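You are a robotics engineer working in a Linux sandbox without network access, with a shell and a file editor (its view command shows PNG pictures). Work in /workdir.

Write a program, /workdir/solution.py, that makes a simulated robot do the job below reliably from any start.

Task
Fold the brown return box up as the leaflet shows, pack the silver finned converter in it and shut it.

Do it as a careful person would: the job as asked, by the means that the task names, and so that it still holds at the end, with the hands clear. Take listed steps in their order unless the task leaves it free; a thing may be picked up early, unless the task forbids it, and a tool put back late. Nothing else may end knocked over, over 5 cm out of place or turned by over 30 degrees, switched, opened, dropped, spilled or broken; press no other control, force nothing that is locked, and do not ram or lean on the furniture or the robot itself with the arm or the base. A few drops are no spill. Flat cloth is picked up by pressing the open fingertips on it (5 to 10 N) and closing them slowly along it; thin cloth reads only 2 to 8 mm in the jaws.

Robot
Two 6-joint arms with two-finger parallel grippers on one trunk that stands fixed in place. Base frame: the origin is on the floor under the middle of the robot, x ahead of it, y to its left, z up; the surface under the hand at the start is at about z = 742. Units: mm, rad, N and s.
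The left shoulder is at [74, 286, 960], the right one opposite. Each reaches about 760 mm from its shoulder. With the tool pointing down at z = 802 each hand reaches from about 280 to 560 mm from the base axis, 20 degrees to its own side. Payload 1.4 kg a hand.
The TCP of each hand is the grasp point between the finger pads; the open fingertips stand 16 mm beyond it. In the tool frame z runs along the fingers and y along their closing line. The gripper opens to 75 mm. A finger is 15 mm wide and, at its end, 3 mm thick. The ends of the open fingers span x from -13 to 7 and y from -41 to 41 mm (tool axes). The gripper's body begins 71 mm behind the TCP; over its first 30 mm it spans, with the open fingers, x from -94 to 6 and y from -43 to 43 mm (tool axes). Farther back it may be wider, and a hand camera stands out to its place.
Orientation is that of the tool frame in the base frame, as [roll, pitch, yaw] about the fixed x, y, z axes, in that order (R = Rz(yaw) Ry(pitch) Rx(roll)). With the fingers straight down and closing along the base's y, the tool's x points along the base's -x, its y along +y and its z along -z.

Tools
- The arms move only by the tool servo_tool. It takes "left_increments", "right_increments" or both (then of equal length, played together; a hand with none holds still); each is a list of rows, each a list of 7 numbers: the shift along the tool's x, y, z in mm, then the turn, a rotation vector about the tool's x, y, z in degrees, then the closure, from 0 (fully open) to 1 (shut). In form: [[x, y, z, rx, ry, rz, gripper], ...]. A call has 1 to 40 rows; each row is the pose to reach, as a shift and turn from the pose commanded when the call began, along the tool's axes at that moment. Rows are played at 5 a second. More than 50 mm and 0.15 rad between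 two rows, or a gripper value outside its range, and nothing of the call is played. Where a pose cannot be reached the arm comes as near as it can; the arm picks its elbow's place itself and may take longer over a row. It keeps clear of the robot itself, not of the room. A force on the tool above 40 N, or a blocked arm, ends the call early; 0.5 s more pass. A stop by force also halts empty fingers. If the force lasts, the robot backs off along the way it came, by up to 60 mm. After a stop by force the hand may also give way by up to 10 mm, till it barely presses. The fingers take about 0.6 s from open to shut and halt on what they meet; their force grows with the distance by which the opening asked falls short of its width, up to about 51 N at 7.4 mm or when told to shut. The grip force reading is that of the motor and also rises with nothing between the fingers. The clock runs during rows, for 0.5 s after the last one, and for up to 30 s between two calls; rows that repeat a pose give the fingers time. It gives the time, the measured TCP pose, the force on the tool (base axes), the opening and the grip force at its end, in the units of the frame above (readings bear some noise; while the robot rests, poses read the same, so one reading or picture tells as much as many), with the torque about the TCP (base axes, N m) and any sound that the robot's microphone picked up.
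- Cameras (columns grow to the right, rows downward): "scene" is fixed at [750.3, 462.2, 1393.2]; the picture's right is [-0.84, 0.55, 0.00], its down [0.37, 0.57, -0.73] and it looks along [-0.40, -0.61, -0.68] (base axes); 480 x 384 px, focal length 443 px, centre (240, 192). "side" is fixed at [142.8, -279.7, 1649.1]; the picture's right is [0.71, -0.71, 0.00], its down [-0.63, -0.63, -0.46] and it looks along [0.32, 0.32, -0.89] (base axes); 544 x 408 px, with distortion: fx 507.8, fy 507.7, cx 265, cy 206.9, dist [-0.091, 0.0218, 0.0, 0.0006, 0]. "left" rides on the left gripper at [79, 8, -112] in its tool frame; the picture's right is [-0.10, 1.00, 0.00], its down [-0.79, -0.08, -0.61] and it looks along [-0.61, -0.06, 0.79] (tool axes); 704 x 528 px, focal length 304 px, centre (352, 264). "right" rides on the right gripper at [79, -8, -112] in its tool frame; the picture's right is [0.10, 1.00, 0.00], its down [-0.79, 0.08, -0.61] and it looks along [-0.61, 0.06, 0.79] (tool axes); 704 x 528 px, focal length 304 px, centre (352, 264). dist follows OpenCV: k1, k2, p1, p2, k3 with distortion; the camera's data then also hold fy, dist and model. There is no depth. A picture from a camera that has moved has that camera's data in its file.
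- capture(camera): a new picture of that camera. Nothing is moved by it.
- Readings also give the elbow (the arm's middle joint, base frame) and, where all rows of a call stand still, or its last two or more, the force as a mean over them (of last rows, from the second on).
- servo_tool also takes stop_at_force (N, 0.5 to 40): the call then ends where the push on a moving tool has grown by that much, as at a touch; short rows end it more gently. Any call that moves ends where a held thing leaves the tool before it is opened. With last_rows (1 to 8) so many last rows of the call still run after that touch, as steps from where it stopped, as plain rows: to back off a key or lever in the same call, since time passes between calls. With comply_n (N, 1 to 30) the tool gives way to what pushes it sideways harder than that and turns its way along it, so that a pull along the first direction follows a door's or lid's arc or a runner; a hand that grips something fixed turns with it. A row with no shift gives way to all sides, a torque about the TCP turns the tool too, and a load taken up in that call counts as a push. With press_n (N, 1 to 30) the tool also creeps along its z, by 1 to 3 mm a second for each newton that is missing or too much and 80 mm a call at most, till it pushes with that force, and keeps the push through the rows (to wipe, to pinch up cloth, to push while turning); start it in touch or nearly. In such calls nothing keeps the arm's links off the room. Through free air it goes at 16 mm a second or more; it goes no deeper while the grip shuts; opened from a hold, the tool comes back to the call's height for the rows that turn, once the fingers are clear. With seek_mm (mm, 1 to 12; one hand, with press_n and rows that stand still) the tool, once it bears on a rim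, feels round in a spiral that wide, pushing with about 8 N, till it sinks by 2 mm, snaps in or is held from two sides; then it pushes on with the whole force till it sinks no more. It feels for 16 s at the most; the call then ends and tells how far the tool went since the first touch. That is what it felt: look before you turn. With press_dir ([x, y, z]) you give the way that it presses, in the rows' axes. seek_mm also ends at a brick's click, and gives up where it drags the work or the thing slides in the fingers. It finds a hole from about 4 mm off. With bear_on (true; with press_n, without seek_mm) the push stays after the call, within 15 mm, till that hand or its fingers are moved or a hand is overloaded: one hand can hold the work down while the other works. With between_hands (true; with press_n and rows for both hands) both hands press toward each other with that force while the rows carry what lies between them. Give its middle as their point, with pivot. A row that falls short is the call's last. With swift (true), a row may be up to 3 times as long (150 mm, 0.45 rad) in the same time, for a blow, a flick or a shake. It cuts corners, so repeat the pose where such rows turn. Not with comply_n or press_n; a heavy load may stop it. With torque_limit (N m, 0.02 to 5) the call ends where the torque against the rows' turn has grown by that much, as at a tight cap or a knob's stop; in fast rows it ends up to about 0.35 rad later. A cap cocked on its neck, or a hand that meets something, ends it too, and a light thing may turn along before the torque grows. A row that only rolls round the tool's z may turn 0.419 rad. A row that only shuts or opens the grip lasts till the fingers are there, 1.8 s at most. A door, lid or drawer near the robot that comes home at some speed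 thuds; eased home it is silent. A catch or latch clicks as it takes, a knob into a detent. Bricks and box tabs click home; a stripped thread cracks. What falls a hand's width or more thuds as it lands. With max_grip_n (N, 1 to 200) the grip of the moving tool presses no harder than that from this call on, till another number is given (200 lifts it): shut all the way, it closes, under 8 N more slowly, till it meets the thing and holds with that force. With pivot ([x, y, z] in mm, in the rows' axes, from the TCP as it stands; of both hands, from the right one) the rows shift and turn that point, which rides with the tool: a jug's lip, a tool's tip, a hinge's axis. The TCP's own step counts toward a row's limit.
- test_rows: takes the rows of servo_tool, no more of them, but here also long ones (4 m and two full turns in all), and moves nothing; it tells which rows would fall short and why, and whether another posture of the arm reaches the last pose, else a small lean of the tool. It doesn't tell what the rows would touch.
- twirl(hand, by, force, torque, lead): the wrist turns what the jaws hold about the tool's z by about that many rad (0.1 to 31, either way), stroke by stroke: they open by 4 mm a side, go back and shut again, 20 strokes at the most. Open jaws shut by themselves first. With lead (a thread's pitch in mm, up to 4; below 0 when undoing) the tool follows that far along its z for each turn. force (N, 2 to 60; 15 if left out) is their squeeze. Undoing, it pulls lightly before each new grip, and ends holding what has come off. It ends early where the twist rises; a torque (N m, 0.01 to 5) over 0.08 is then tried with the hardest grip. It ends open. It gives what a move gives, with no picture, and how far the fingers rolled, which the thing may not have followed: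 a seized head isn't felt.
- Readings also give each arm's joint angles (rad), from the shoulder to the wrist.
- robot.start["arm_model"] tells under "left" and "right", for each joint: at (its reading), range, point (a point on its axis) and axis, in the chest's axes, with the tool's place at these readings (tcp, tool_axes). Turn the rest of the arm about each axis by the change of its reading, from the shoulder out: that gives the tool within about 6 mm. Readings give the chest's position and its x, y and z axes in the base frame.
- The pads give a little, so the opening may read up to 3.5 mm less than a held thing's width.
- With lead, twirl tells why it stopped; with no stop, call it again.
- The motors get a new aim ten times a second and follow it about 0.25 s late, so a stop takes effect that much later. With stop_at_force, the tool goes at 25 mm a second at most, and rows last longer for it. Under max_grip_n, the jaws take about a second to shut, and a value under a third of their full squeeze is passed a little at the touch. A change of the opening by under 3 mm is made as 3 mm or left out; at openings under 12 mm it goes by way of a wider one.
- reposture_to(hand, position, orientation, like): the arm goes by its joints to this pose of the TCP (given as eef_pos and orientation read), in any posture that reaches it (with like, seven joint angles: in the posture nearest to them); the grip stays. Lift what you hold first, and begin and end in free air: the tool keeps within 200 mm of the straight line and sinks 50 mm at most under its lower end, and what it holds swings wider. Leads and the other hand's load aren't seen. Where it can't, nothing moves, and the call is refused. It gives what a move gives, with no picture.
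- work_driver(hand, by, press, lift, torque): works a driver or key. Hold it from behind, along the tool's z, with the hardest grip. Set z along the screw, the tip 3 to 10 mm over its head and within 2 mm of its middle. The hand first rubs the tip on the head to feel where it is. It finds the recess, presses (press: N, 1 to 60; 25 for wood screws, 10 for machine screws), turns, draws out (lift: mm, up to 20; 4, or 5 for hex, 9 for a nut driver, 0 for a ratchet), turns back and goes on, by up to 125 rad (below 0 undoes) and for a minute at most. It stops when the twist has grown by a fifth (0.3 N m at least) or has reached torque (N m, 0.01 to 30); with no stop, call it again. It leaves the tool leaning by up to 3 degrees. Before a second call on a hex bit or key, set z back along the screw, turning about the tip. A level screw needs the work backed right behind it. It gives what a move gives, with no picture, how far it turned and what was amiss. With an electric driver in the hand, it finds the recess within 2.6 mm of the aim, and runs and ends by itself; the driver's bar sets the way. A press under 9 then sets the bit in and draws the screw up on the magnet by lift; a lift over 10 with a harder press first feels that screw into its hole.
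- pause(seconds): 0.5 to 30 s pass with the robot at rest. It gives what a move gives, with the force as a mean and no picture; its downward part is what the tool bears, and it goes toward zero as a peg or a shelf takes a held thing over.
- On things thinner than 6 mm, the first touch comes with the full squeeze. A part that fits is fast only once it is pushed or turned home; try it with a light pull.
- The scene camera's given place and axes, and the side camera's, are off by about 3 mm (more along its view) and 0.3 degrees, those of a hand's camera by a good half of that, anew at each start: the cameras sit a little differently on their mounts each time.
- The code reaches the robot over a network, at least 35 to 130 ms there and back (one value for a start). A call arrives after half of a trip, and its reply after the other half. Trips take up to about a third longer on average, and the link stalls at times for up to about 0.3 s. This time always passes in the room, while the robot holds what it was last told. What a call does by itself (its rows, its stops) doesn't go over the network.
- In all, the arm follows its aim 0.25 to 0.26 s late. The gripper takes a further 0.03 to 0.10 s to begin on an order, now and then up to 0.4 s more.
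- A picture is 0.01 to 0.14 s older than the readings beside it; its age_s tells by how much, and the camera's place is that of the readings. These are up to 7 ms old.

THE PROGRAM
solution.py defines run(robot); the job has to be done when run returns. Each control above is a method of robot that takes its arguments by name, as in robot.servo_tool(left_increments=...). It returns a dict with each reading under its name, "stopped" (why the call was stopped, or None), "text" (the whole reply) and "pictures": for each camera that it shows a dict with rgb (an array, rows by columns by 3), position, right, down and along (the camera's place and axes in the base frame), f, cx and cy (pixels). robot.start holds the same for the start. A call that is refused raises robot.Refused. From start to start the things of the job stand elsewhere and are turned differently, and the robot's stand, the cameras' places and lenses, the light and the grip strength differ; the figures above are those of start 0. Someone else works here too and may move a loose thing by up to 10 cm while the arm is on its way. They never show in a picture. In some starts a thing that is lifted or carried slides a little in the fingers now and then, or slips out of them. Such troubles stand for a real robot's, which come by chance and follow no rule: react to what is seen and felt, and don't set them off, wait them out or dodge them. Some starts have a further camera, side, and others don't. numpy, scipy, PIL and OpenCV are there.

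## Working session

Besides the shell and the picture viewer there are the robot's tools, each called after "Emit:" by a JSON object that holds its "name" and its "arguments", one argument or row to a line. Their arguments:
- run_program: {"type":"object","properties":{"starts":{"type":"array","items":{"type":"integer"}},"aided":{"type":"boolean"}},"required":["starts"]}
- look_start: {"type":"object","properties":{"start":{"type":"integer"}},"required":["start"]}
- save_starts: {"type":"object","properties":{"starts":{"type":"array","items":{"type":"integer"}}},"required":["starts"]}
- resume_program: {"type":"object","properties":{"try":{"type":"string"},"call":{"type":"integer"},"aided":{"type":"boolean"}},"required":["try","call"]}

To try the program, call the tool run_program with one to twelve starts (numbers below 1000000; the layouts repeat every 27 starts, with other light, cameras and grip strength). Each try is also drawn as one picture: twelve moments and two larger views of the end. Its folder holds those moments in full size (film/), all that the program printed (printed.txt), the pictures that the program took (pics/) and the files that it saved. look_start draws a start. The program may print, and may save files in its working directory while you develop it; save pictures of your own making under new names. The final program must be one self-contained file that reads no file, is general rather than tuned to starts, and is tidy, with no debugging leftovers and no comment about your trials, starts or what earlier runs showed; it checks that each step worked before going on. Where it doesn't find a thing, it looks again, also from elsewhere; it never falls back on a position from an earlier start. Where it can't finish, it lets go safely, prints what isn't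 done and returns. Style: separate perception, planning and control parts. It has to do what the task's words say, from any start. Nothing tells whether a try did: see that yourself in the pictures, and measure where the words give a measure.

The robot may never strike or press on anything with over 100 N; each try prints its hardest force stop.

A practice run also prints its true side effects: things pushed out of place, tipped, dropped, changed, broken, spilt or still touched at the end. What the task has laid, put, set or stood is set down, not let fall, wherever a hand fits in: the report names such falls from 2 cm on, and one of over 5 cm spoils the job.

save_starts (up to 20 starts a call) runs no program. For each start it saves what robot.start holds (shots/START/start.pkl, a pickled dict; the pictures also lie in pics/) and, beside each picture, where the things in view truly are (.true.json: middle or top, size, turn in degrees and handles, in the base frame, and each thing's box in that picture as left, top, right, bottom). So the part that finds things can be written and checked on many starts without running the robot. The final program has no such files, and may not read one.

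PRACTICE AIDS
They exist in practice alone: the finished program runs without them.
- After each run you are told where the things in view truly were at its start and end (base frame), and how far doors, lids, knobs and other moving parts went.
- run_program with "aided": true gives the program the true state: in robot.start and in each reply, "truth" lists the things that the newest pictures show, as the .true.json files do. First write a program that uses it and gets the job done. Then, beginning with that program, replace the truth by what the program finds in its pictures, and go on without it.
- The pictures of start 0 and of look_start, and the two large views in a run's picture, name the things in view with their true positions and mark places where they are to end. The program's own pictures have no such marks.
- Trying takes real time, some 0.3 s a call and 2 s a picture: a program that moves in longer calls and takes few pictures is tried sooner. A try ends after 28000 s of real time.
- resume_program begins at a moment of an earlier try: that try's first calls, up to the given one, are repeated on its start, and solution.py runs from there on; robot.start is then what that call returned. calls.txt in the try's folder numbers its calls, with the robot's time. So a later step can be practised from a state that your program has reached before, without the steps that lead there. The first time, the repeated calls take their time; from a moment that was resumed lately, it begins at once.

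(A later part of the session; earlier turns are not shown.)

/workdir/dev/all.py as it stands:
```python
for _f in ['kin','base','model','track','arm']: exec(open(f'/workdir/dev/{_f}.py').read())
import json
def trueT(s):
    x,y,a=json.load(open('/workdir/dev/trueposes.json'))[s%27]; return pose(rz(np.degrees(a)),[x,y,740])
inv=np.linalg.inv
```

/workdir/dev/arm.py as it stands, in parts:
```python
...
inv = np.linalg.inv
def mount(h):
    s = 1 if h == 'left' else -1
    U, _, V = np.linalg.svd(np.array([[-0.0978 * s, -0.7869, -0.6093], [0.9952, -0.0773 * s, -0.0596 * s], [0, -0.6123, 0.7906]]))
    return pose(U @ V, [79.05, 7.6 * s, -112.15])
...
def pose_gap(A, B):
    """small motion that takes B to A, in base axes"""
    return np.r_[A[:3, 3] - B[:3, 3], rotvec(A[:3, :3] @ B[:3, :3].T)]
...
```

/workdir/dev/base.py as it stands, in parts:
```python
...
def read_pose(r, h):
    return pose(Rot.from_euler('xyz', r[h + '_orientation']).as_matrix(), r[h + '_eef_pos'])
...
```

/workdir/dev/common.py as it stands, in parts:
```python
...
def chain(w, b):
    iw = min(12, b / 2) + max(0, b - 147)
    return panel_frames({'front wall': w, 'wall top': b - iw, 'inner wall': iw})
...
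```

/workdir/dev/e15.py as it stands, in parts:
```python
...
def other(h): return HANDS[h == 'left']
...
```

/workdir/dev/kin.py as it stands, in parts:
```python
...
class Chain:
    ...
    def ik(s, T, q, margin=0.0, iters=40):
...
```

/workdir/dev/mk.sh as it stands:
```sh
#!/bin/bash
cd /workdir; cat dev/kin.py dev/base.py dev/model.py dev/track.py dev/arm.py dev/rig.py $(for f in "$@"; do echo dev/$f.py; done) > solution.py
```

```bash
cd /workdir; cat > /tmp/c2.py <<'E'
exec(open('/workdir/dev/all.py').read())
for s in (0,1,15):
    L=pickle.load(open(f'runs/005_start{s}/log.pkl','rb'))
    for h in ('left','right'):
        c=Chain(L['start'],h); E=[];D=[]
        for l in L['log']:
            if l['kind']=='pic' and l['cam']==h:
                M=read_pose(l['last'],h); q=c.ik(M,np.array(l['last'][h+'_joint angles'])[Chain.JOINTS],-.1)[0]
                E.append(np.degrees(q-c.ik(l['cmd'][h],q)[0])); d=pose_gap(M,l['cmd'][h]); D.append(np.r_[d[:3],np.degrees(d[3:])])
        E=np.array(E);D=np.array(D)
        print(s,h,'joint mid',(E.max(0)+E.min(0))/2,'half',(E.max(0)-E.min(0))/2,'mean pose',D.mean(0),'sd',D.std(0), L['start'][h+'_orientation'])
E
python3 /tmp/c2.py; grep -h "NOTE\|STOP" runs/*/printed.txt | cut -c1-260 | sed 's/[0-9.-]\+/N/g' | sort | uniq -c | sort -rn | head -20
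```

```text
0 left joint mid [ 0.05 -0.56  1.31 -0.8   0.03  0.22] half [0.27 1.1  1.85 1.51 0.51 0.6 ] mean pose [-0.34 -0.   -0.49  0.07  0.03  0.03] sd [0.91 1.15 1.84 0.33 0.45 0.3 ] [-3.133, 0.0, 3.14]
0 right joint mid [-0.02 -0.04  0.    0.25 -0.08  0.09] half [0.38 0.76 0.73 0.9  0.5  0.7 ] mean pose [ 0.21  0.34 -0.07 -0.04  0.03 -0.05] sd [1.29 0.93 1.88 0.34 0.35 0.45] [3.136, 0.002, -3.14]
1 left joint mid [-0.14 -0.23  0.59 -0.09 -0.15 -0.01] half [0.39 0.94 1.25 0.71 0.56 0.51] mean pose [-0.41  0.52 -0.11  0.04  0.04  0.06] sd [1.72 1.33 1.6  0.28 0.25 0.28] [-3.14, -0.005, 3.14]
1 right joint mid [-0.14 -0.04  0.03  0.13 -0.05 -0.01] half [0.28 1.   1.35 0.92 0.47 0.54] mean pose [-0.21 -0.57 -0.93 -0.12  0.11 -0.06] sd [1.32 0.91 2.25 0.27 0.23 0.31] [3.138, -0.002, -3.138]
15 left joint mid [-0.05 -0.12  0.2  -0.02 -0.03 -0.17] half [0.46 0.8  1.11 0.99 0.55 0.67] mean pose [ 0.18  0.7  -0.2   0.11  0.04 -0.04] sd [1.27 1.55 1.69 0.39 0.31 0.29] [3.138, 0.003, 3.142]
15 right joint mid [-0.05 -0.16 -0.34  0.12 -0.15 -0.05] half [0.39 1.12 2.35 1.08 0.52 0.5 ] mean pose [-0.08 -0.1  -0.75 -0.03  0.14 -0.04] sd [1.78 1.26 2.74 0.36 0.3  0.28] [3.138, -0.002, -3.138]
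     17   NOTE stops so far: N, the hardest at N N
      6   NOTE right hand out of reach, approached as far as the arm can: row N (row N: joint N at its end (N is at the shoulder); short by N mm and N rad)
      3   NOTE right hand out of reach, approached as far as the arm can: row N (row N: the arm would meet the other arm; short by N mm and N rad)
      2   NOTE left hand out of reach, approached as far as the arm can: row N (row N: the arm would meet the other arm; short by N mm and N rad)
      2   NOTE heard: click, click
      1 STOPPED stopped in row N (right hand): the force on the tool passed its limit at N N (the readings are from after the stop); the commanded pose is now the measured one
      1 STOPPED stopped in row N (left hand): the force on the tool passed its limit at N N (the readings are from after the stop); the commanded pose is now the measured one
      1   NOTE stopped in row N (right hand): the force on the tool passed its limit at N N (the readings are from after the stop); the commanded pose is now the measured one
      1   NOTE left hand out of reach, approached as far as the arm can: row N (row N: the arm would meet the robot's body; short by N mm and N rad)
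```

```bash
cd /workdir; python3 - <<'E'
import pickle,glob
seen=set()
for f in sorted(glob.glob('runs/*/log.pkl')):
    try: L=pickle.load(open(f,'rb'))
    except Exception as e: continue
    for l in L['log']:
        if l['kind']=='move' and (l['r'].get('stopped') or 'out of reach' in l['r']['text']):
            k=str(l['r'].get('stopped'))[:25]
            if k in seen: continue
            seen.add(k); print(f, repr(l['r']['stopped'])); print('\n'.join(x for x in l['r']['text'].split('\n') if not x.startswith(('left_','right_','chest'))))
            print('--')
E
```

```text
runs/003_start0/log.pkl None
time_s: 3.4
left hand out of reach, approached as far as the arm can: row 4 (row 4: joint 4 at its end (1 is at the shoulder); short by 14.0 mm and 0.035 rad)
left joints allow a turn about the tool's z of: [0.349, -1.571]
--
runs/014_start1/log.pkl 'stopped in row 8 (right hand): the force on the tool passed its limit at 40 N (the readings are from after the stop); the commanded pose is now the measured one'
time_s: 88.1
right joints allow a turn about the tool's z of: [3.316, -0.873]
stops so far: 1, the hardest at 40 N
stopped in row 8 (right hand): the force on the tool passed its limit at 40 N (the readings are from after the stop); the commanded pose is now the measured one
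--
runs/020_start1/log.pkl 'stopped in row 6 (left hand): the force on the tool passed its limit at 42 N (the readings are from after the stop); the commanded pose is now the measured one'
time_s: 25.1
left joints allow a turn about the tool's z of: [1.222, -1.222]
stops so far: 1, the hardest at 42 N
stopped in row 6 (left hand): the force on the tool passed its limit at 42 N (the readings are from after the stop); the commanded pose is now the measured one
--
runs/033_start1/log.pkl 'stopped in row 2 (right hand): the held thing left the tool; the commanded pose is now the measured one'
time_s: 263.8
right joints allow a turn about the tool's z of: [1.745, -2.443]
stopped in row 2 (right hand): the held thing left the tool; the commanded pose is now the measured one
--
runs/035_start1/log.pkl 'stopped in row 3 (right hand): the held thing left the tool; the commanded pose is now the measured one'
time_s: 258.9
right joints allow a turn about the tool's z of: [1.571, -2.443]
stopped in row 3 (right hand): the held thing left the tool; the commanded pose is now the measured one
--
runs/043_start1/log.pkl 'stopped in row 1 (right hand): the held thing left the tool; the commanded pose is now the measured one'
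time_s: 258.2
right joints allow a turn about the tool's z of: [1.222, -2.793]
stopped in row 1 (right hand): the held thing left the tool; the commanded pose is now the measured one
--
runs/057_start1/log.pkl 'stopped in row 6 (right hand): the held thing left the tool; the commanded pose is now the measured one'
time_s: 479.6
right joints allow a turn about the tool's z of: [1.92, -2.269]
stopped in row 6 (right hand): the held thing left the tool; the commanded pose is now the measured one
--
runs/058_start1/log.pkl 'stopped in row 12 (left hand): the force on the tool passed its limit at 40 N (the readings are from after the stop); the commanded pose is now the measured one'
time_s: 502.3
left joints allow a turn about the tool's z of: [1.571, -2.618]
stops so far: 1, the hardest at 40 N
stopped in row 12 (left hand): the force on the tool passed its limit at 40 N (the readings are from after the stop); the commanded pose is now the measured one
--
```

```bash
cd /workdir; python3 - <<'E'
import pickle,glob
for f in ['043','033','035','014','020','058']:
    L=pickle.load(open(f'runs/{f}_start1/log.pkl','rb'))['log']; L=[l for l in L if l['kind']=='move']
    for i,l in enumerate(L):
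        if l['r'].get('stopped'):
            print(f,l['r']['stopped'][:70])
            for k in L[max(i-1,0):i+3]: print('    ',k['r']['left_force'],k['r']['left_eef_pos'],k['r']['right_force'],k['r']['right_eef_pos'], k['r']['right_opening'])
E
```

```text
043 stopped in row 2 (right hand): the held thing left the tool; the comma
     [-0.8, 0.8, 28.2] [371.5, 111.8, 746.5] [-1.1, -3.3, 0.3] [370.8, 28.5, 761.4] 28.6
     [1.7, -0.2, -0.3] [369.5, 106.3, 753.9] [-0.1, 0.1, 0.6] [372.0, 26.1, 761.1] 26.3
     [0.7, 0.6, 0.6] [370.7, 109.1, 750.5] [0.8, 0.4, -1.2] [370.5, 26.6, 762.1] 26.3
     [0.3, 0.8, 2.1] [370.8, 109.0, 750.6] [-0.7, -2.1, -2.9] [372.0, 25.9, 764.9] 26.3
043 stopped in row 1 (right hand): the held thing left the tool; the comma
     [0.3, 0.8, 2.1] [370.8, 109.0, 750.6] [-0.7, -2.1, -2.9] [372.0, 25.9, 764.9] 26.3
     [-0.3, 0.9, -0.1] [370.8, 108.7, 751.1] [-0.2, 0.0, 0.2] [372.7, 25.2, 765.6] 23.5
     [0.4, 0.0, 0.0] [370.8, 108.7, 751.0] [1.8, 2.4, -2.0] [373.1, 24.3, 766.1] 23.5
     [0.3, 0.1, -0.3] [370.8, 108.7, 751.0] [-0.3, 0.9, -0.4] [373.3, 24.5, 765.6] 23.5
043 stopped in row 3 (right hand): the held thing left the tool; the comma
     [0.3, -0.4, 1.1] [370.8, 108.7, 751.0] [2.4, 2.2, 2.1] [372.6, 23.7, 761.3] 21.3
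     [0.6, 0.2, -0.9] [370.9, 108.7, 751.1] [0.8, 0.1, -0.2] [372.4, 20.7, 759.9] 14.3
     [-0.5, 0.2, -0.6] [370.9, 108.7, 751.1] [3.6, 4.9, 1.6] [373.3, 19.7, 759.8] 14.3
     [-0.2, 0.4, -0.3] [370.9, 108.7, 751.2] [-1.4, 0.3, 0.9] [372.9, 18.6, 759.2] 8.4
033 stopped in row 2 (right hand): the held thing left the tool; the comma
     [-1.8, 1.3, 26.3] [340.6, 104.4, 740.5] [-0.6, -3.3, 2.4] [369.1, 13.2, 792.7] 48.2
     [1.5, 0.1, 0.9] [345.3, 96.2, 751.0] [1.4, 0.3, 0.1] [373.4, -4.0, 777.8] 38.6
035 stopped in row 3 (right hand): the held thing left the tool; the comma
     [-1.6, 1.7, 28.0] [340.5, 104.3, 740.4] [-0.2, -3.5, 14.1] [370.0, -20.1, 768.7] 16.8
     [1.4, 0.7, 0.1] [345.3, 96.4, 751.2] [0.0, -1.1, -0.1] [372.3, -26.8, 775.9] 16.8
     [0.4, -0.2, 1.8] [345.4, 99.7, 747.7] [0.9, -0.4, -1.0] [370.6, -26.9, 814.1] 51.5
014 stopped in row 8 (right hand): the force on the tool passed its limit 
     [-1.0, 2.2, 25.2] [367.9, 146.6, 749.4] [6.6, 3.4, 0.0] [420.5, -56.8, 885.0] 28.8
     [2.0, -0.7, -0.5] [374.9, 141.7, 753.4] [-0.2, -1.2, 0.4] [342.9, -28.3, 781.8] 0.0
     [-1.1, 1.2, 4.3] [374.9, 142.8, 756.5] [-7.0, -9.5, 11.2] [337.7, 16.1, 780.6] 0.0
     [-0.1, 0.7, 1.6] [375.1, 143.2, 756.4] [-0.1, -0.2, -1.0] [332.3, 16.0, 813.6] 0.0
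020 stopped in row 6 (left hand): the force on the tool passed its limit a
     [1.0, 2.0, 35.1] [338.4, 65.0, 758.7] [1.2, 0.8, -0.5] [349.5, -182.5, 826.0] 45.1
     [2.3, -0.8, 0.5] [333.6, 69.0, 770.5] [-0.2, 0.1, -0.4] [349.4, -182.2, 826.0] 45.1
     [0.4, -0.8, -0.1] [369.9, 127.7, 776.4] [0.9, -0.6, -1.6] [349.4, -182.2, 825.9] 45.1
     [0.9, -0.8, 1.2] [336.8, 202.8, 758.8] [0.3, -0.1, -0.4] [349.4, -182.2, 825.9] 45.1
058 stopped in row 12 (left hand): the force on the tool passed its limit 
     [-8.6, -2.4, 1.7] [423.3, 268.3, 833.0] [-1.3, 0.9, 21.4] [398.3, -1.4, 774.4] 0.0
     [-6.9, -4.3, 0.5] [435.0, 241.0, 822.4] [1.6, 0.7, -1.0] [397.1, -0.1, 783.0] 0.0
```

```bash
cd /workdir
cat > /tmp/c3.py <<'E'
import json,cv2,numpy as np
ims=[]
for n in range(40):
    for c in ('right','left'):
        for t in json.load(open(f'/workdir/shots/{n}/pics/000_{c}.true.json'))['things']:
            if t['name'].startswith('silver') and 'box' in t:
                l,tp,r,b=t['box']
                if l>30 and r<670 and tp>10 and b<230 and len(ims)<24:
                    im=cv2.imread(f'/workdir/shots/{n}/pics/000_{c}.png'); cx,cy=(l+r)//2,(tp+b)//2
                    p=cv2.getRectSubPix(im,(170,170),(cx,cy)); p=cv2.resize(p,None,fx=1.5,fy=1.5,interpolation=cv2.INTER_CUBIC); cv2.putText(p,f'{n}{c[0]}',(3,15),0,.5,(0,0,255)); ims.append(p)
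while len(ims)%6: ims.append(ims[0]*0)
cv2.imwrite('/workdir/v/m1.png',np.vstack([np.hstack(ims[i:i+6]) for i in range(0,len(ims),6)]))
E
python3 /tmp/c3.py
```

```text
(no output)
```

View /workdir/v/m1.png

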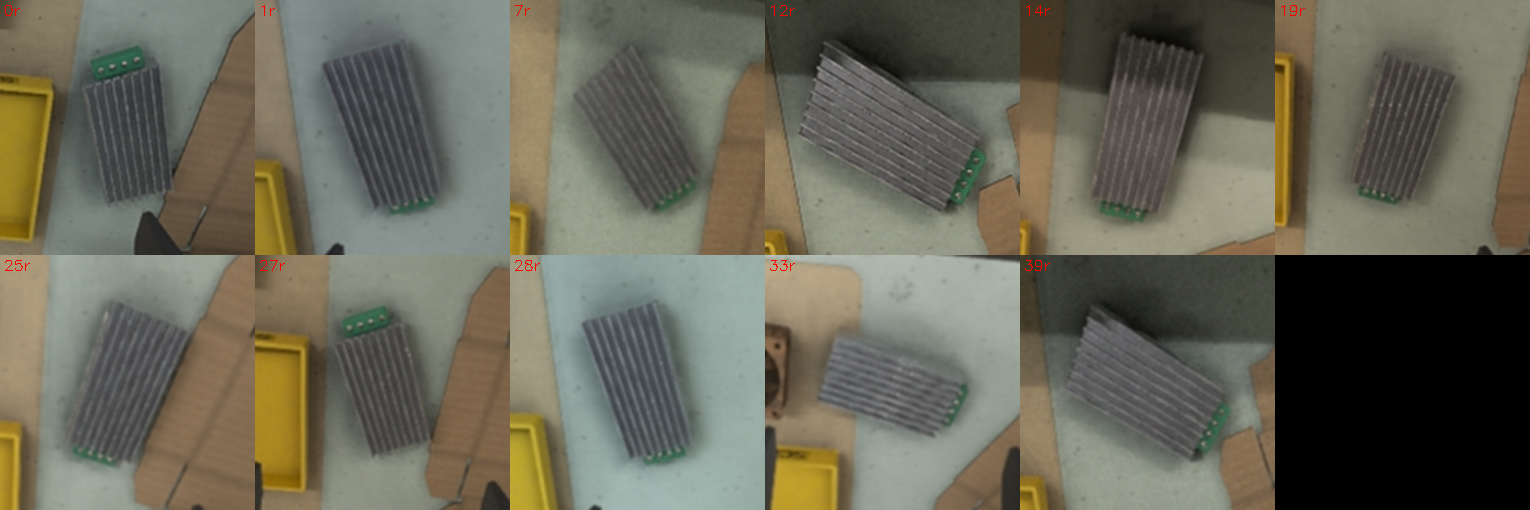

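```bash
mkdir -p /workdir/src && cd /workdir/src && cat > 1_head.py <<'E'
"""Fold the brown return box, pack the silver finned converter in it and shut it.

The parts of this file, in their order:
  geometry    poses and rotations
  models      the arms' kinematics and the shape of the box
  perception  finding the box, the mat and the converter in the hand cameras' pictures
  control     moving the soft arms to true poses, with forces fed forward
  planning    where the work is done, and the aims that the fingers go through
  the job     the steps, each checked before the next one begins

Lengths are in mm and forces in N. Angles are in degrees, except those of the joints.
"""
from dataclasses import dataclass, field, replace

import cv2
import numpy as np
from numpy.linalg import inv, norm
from scipy.ndimage import map_coordinates
from scipy.spatial.transform import Rotation

TABLE = 740.0
HANDS = ("left", "right")
SIDE_OF = {"left": 1, "right": -1}
OTHER = {"left": "right", "right": "left"}
WIDE_OPEN = 75.0
DEG = np.pi / 180


class Trouble(Exception):
    """Something went wrong that a new look and a new attempt may put right."""


# ------------------------------------------------------------------------------------- geometry

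def pose(rotation, position=(0, 0, 0)):
    T = np.eye(4)
    T[:3, :3], T[:3, 3] = rotation, position
    return T


def shift(position):
    return pose(np.eye(3), position)


def rodrigues(axis, radians):
    x, y, z = axis
    K = np.array([[0, -z, y], [z, 0, -x], [-y, x, 0]])
    return np.eye(3) + np.sin(radians) * K + (1 - np.cos(radians)) * K @ K


def rx(angle):
    return rodrigues((1, 0, 0), angle * DEG)


def ry(angle):
    return rodrigues((0, 1, 0), angle * DEG)


def rz(angle):
    return rodrigues((0, 0, 1), angle * DEG)


def cos_sin(angle):
    return np.cos(angle * DEG), np.sin(angle * DEG)


def wrap(angle, period=360):
    return (angle + period / 2) % period - period / 2


def rotation_vector(R):
    w = np.array([R[2, 1] - R[1, 2], R[0, 2] - R[2, 0], R[1, 0] - R[0, 1]]) / 2
    sin, cos = norm(w), (np.trace(R) - 1) / 2
    if cos < -0.9:
        return Rotation.from_matrix(R).as_rotvec()
    return w if sin < 1e-9 else w / sin * np.arctan2(sin, cos)


def nearest_rotation(M):
    U, _, V = np.linalg.svd(M)
    return U @ V


def twist(x):
    """The pose of a shift x[:3] and a rotation vector x[3:]."""
    return pose(Rotation.from_rotvec(x[3:]).as_matrix(), x[:3])


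def apply(T, points):
    return np.asarray(points, float) @ T[:3, :3].T + T[:3, 3]


def pose_gap(A, B):
    """The shift and the rotation vector that take B to A, in base axes."""
    return np.r_[A[:3, 3] - B[:3, 3], rotation_vector(A[:3, :3] @ B[:3, :3].T)]


def on_table(place):
    """The frame of something that lies on the table at a place (x, y, yaw)."""
    return pose(rz(place[2]), (place[0], place[1], TABLE))


def place_of(T):
    return np.array([T[0, 3], T[1, 3], np.arctan2(T[1, 0], T[0, 0]) / DEG])


def near(a, b, distance, angle):
    """Whether two places are within that distance and angle of each other."""
    return norm(np.subtract(a[:2], b[:2])) < distance and abs(wrap(a[2] - b[2])) < angle


def gauss_newton(residuals, x, sigma, noise, rounds=4):
    """Robust least squares with a prior of zero mean and spread sigma; gives x and its information matrix."""
    for _ in range(rounds):
        r = residuals(x)
        J = np.array([(residuals(x + 1e-3 * step) - r) / 1e-3 for step in np.diag(sigma)]).T
        weight = 1 / (noise ** 2 + r ** 2)
        H = J.T @ (J * weight[:, None]) + np.eye(len(x))
        x = x - sigma * np.linalg.solve(H, J.T @ (weight * r) + x / sigma)
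    return x, H / np.outer(sigma, sigma)


E
cat > 2_models.py <<'E'
# --------------------------------------------------------------------------------------- models

DOWN = np.diag([-1.0, 1.0, -1.0])
FINGERTIPS = shift((0, 0, 16))
MOVING_JOINTS = [0, 1, 3, 4, 5, 6]
POSE_WEIGHTS = np.array([1, 1, 1, 200, 200, 200.0])


def read_pose(reply, hand):
    return pose(Rotation.from_euler("xyz", reply[hand + "_orientation"]).as_matrix(), reply[hand + "_eef_pos"])


def camera_pose(picture):
    axes = np.array([picture["right"], picture["down"], picture["along"]]).T
    return pose(nearest_rotation(axes), picture["position"])


class Chain:
    """An arm's kinematics as the robot itself reckons them."""

    def __init__(self, start, hand):
        model = start["arm_model"][hand]
        chest = pose(np.array(start["chest axes"]).T, start["chest position"])
        self.rest = np.array(model["at"])[MOVING_JOINTS]
        self.low, self.high = np.array(model["range"])[MOVING_JOINTS].T
        self.points = apply(chest, model["point"])[MOVING_JOINTS]
        axes = np.array(model["axis"])[MOVING_JOINTS] @ chest[:3, :3].T
        self.axes = axes / norm(axes, axis=1)[:, None]
        self.tool = chest @ pose(nearest_rotation(np.array(model["tool_axes"]).T), model["tcp"])

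    def frames(self, joints):
        """The TCP's pose, and a point on each joint's axis and its direction."""
        R, t, points, axes = np.eye(3), np.zeros(3), [], []
        for point, axis, turn in zip(self.points, self.axes, joints - self.rest):
            points.append(R @ point + t)
            axes.append(R @ axis)
            R = R @ rodrigues(axis, turn)
            t = points[-1] - R @ point
        return pose(R, t) @ self.tool, np.array(points), np.array(axes)

    def tcp(self, joints):
        return self.frames(joints)[0]

    def solve(self, target, joints, margin=-0.1, frames=None):
        """Joint angles near the given ones that reach the target, and how far they fall short of it."""
        for _ in range(40):
            T, points, axes = (frames or self.frames)(joints)
            gap = pose_gap(target, T) * POSE_WEIGHTS
            if norm(gap) < 0.03:
                break
            J = np.vstack([np.cross(axes, T[:3, 3] - points).T, axes.T]) * POSE_WEIGHTS[:, None]
            step = np.linalg.solve(J.T @ J + 25 * np.eye(6), J.T @ gap)
            joints = np.clip(joints + step / max(1, np.abs(step).max() / 0.4), self.low + margin, self.high - margin)
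        return joints, norm(gap)


class ArmModel:
    """Where a hand's camera and fingertips truly are at given joint readings.

    The errors are, in this order: joint offsets, the pose of the arm's foot, the pose of the camera
    on its mount, joint gains and the lengths of the two long links."""

    SPREAD = np.r_[[3 * DEG] * 6, 8, 8, 4, [0.7 * DEG] * 3, 1.5, 1.5, 3, [0.3 * DEG] * 3, [0.4 * DEG] * 6, 1, 1]
    USUAL = np.array([0.7, 0.7, 1.4, 0.8, 1.5, 0.0])

    def __init__(self, start, hand):
        self.chain = Chain(start, hand)
        self.mount = inv(read_pose(start, hand)) @ camera_pose(start["pictures"][hand])
        self.errors = np.zeros(len(self.SPREAD))
        self.tips_in_camera = inv(self.mount) @ FINGERTIPS

    def camera_frames(self, joints, errors):
        T, points, axes = self.chain.frames(joints + errors[:6] + errors[18:24] * (joints - self.USUAL))
        links = np.diff(points[1:4], axis=0)
        T[:3, 3] += errors[24:] @ (links / norm(links, axis=1)[:, None])
        foot = shift((400, 0, TABLE)) @ twist(errors[6:12]) @ shift((-400, 0, -TABLE))
        return foot @ T @ self.mount @ twist(errors[12:18]), points, axes

    def camera(self, joints, errors=None):
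        return self.camera_frames(joints, self.errors if errors is None else errors)[0]

    def frames(self, joints):
        T, points, axes = self.camera_frames(joints, self.errors)
        return T @ self.tips_in_camera, points, axes

    def tips(self, joints):
        return self.frames(joints)[0]

    def solve(self, target, joints, margin):
        """The joint readings at which the fingertips are at the target, or None."""
        joints, short = self.chain.solve(target, joints, margin, self.frames)
        return joints if short < 0.5 else None

    def posture(self, target, margin):
        """The same, with no regard to where the arm is now."""
        for roll in (0, -1.6, 1.6):
            joints = self.solve(target, np.array([0, 0.9, 1.0, 1.0, 1.57, roll]), margin)
            if joints is not None:
                return joints
        return None


# The box's frame: the origin is under the middle of the base, u runs from the front wall to the
# back wall and v to the left. Outlines are those of the flat blank and run anticlockwise.
CARD = 3.0


def flipped(outline):
    return [(u, -v) for u, v in outline[::-1]]


def mirrored(half):
    return half + flipped(half)


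SIDE = [(45.7, 81.5), (45.7, 119.5), (-45.7, 119.5), (-45.7, 81.5)]
FRONT_EAR = [(-45.7, 84.5), (-45.7, 117.5), (-74, 117.5), (-94, 107.5), (-94, 84.5)]
BACK_EAR = [(91.5, 84.5), (91.5, 107.5), (71.3, 117.5), (45.7, 117.5), (45.7, 84.5)]
WING = [(168.7, 77), (157.3, 107), (127, 107), (113.9, 100.6), (104.7, 94.3), (98.6, 88.3), (95.2, 83.3), (93.5, 77)]
SLOT = [(-39.7, 26.6), (-44, 26.6), (-44, 62.6), (-39.7, 62.6)]
# name: the panel it hangs on, a point on the crease, the crease's axis (folding inward is positive), outline
PANELS = {
    "base": (None, None, None, mirrored([(49, 81.5), (-49, 81.5)])),
    "left side": ("base", (0, 81.5), (1, 0), SIDE),
    "right side": ("base", (0, -81.5), (-1, 0), flipped(SIDE)),
    "left front ear": ("left side", (-45.7, 0), (0, 1), FRONT_EAR),
    "right front ear": ("right side", (-45.7, 0), (0, 1), flipped(FRONT_EAR)),
    "left back ear": ("left side", (45.7, 0), (0, -1), BACK_EAR),
    "right back ear": ("right side", (45.7, 0), (0, -1), flipped(BACK_EAR)),
    "front wall": ("base", (-49, 0), (0, 1), mirrored([(-49, 81.5), (-54, 83), (-87, 83)])),
    "wall top": ("front wall", (-87, 0), (0, 1), mirrored([(-87, 78.5), (-94, 78.5)])),
    "inner wall": ("wall top", (-94, 0), (0, 1),
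                   mirrored([(-94, 78.5), (-129, 75.6), (-129, 62), (-132, 60), (-132, 29), (-129, 27)])),
    "back wall": ("base", (49, 0), (0, -1), mirrored([(87, 81.5), (49, 81.5)])),
    "lid": ("back wall", (87, 0), (0, -1),
            mirrored([(175.5, 78), (168.7, 78), (168.7, 77), (93.5, 77), (93.5, 78), (87, 78)])),
    "left wing": ("lid", (0, 77), (1, 0), WING),
    "right wing": ("lid", (0, -77), (-1, 0), flipped(WING)),
    "flap": ("lid", (175, 0), (0, -1), mirrored([(205, 60.5), (175, 72.5)])),
}
OUTLINES = {name: np.array(panel[3], np.float32) for name, panel in PANELS.items()}


def at_height(points, z):
    return np.c_[points, np.full(len(points), z)]


@dataclass(frozen=True)
class Box:
    """Where the box lies, as (x, y, yaw), and how far each panel is folded on its crease."""

    place: np.ndarray
    angles: dict = field(default_factory=lambda: dict.fromkeys(PANELS, 0.0))

    @property
    def frame(self):
        return on_table(self.place)

    def at(self, place):
        return replace(self, place=np.array(place, float))

    def folded(self, angles):
        return replace(self, angles={**self.angles, **angles})

    def panels(self):
        """For each panel, the pose that takes its points in the flat blank to where they are now."""
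        frames = {"base": self.frame}
        for name, (parent, point, axis, _) in list(PANELS.items())[1:]:
            R, hinge = rodrigues((*axis, 0), self.angles[name] * DEG), np.array([*point, CARD / 2])
            frames[name] = frames[parent] @ pose(R, hinge - R @ hinge)
        return frames


def inside(outline, point):
    return cv2.pointPolygonTest(np.float32(outline), (float(point[0]), float(point[1])), False) >= 0


def blank_edges(spacing=3.0):
    """Points along the free edges of the flat blank, and the directions that lead off the card there."""
    points, normals = [], []
    for outline in [*OUTLINES.values(), np.array(SLOT), np.array(flipped(SLOT))]:
        for a, b in zip(outline, np.roll(outline, -1, 0)):
            length = norm(b - a)
            along = (b - a) / length
            normal = np.array([along[1], -along[0]])
            for point in a + np.arange(2, length - 1.5, spacing)[:, None] * along:
                beyond = [point + 1.5 * normal, point + 3.5 * normal]
                in_slot = inside(SLOT, np.r_[beyond[0][0], abs(beyond[0][1])])
                if in_slot or not any(inside(other, p) for other in OUTLINES.values() for p in beyond):
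                    points.append(point)
                    normals.append(normal)
    return np.array(points), at_height(normals, 0)


def panel_points(spacing=12):
    """Points spread evenly over each panel."""
    grid = np.mgrid[-126:205:spacing, -114:120:spacing].reshape(2, -1).T
    return {name: at_height(grid[[inside(outline, p) for p in grid]], CARD / 2) for name, outline in OUTLINES.items()}


EDGE_POINTS, EDGE_NORMALS = blank_edges()
PANEL_POINTS = panel_points()


E
cd /workdir; python3 - <<'E'
import pickle
for f in ('1_head','2_models'): exec(open(f'src/{f}.py').read())
print(len(EDGE_POINTS),{k:len(v) for k,v in PANEL_POINTS.items()})
np.set_printoptions(precision=4,suppress=True)
M=[]
for n in range(40):
    s=pickle.load(open(f'shots/{n}/start.pkl','rb')); m=ArmModel(s,'left'); M.append(np.r_[m.mount[:3,3],rotation_vector(m.mount[:3,:3])/DEG])
M=np.array(M); print(M.mean(0),M.std(0),M.min(0),M.max(0)); print(m.chain.low,m.chain.high)
E
```

```text
415 {'base': 112, 'left side': 24, 'right side': 24, 'left front ear': 11, 'right front ear': 11, 'left back ear': 11, 'right back ear': 11, 'front wall': 42, 'wall top': 14, 'inner wall': 36, 'back wall': 42, 'lid': 100, 'left wing': 15, 'right wing': 15, 'flap': 22}
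[  78.9746    7.7527 -112.5908  -28.4472  -31.3726   91.7678] [0.3087 0.2865 0.1202 0.0772 0.058  0.0542] [  78.341     7.1473 -112.8157  -28.6101  -31.5375   91.6537] [  79.6988    8.2559 -112.3453  -28.2301  -31.2729   91.9142]
[-2.5831 -1.5359  0.0349 -1.5359  0.0349 -2.0595] [3.0194 2.0595 3.0543 1.5359 3.1067 2.0595]
```

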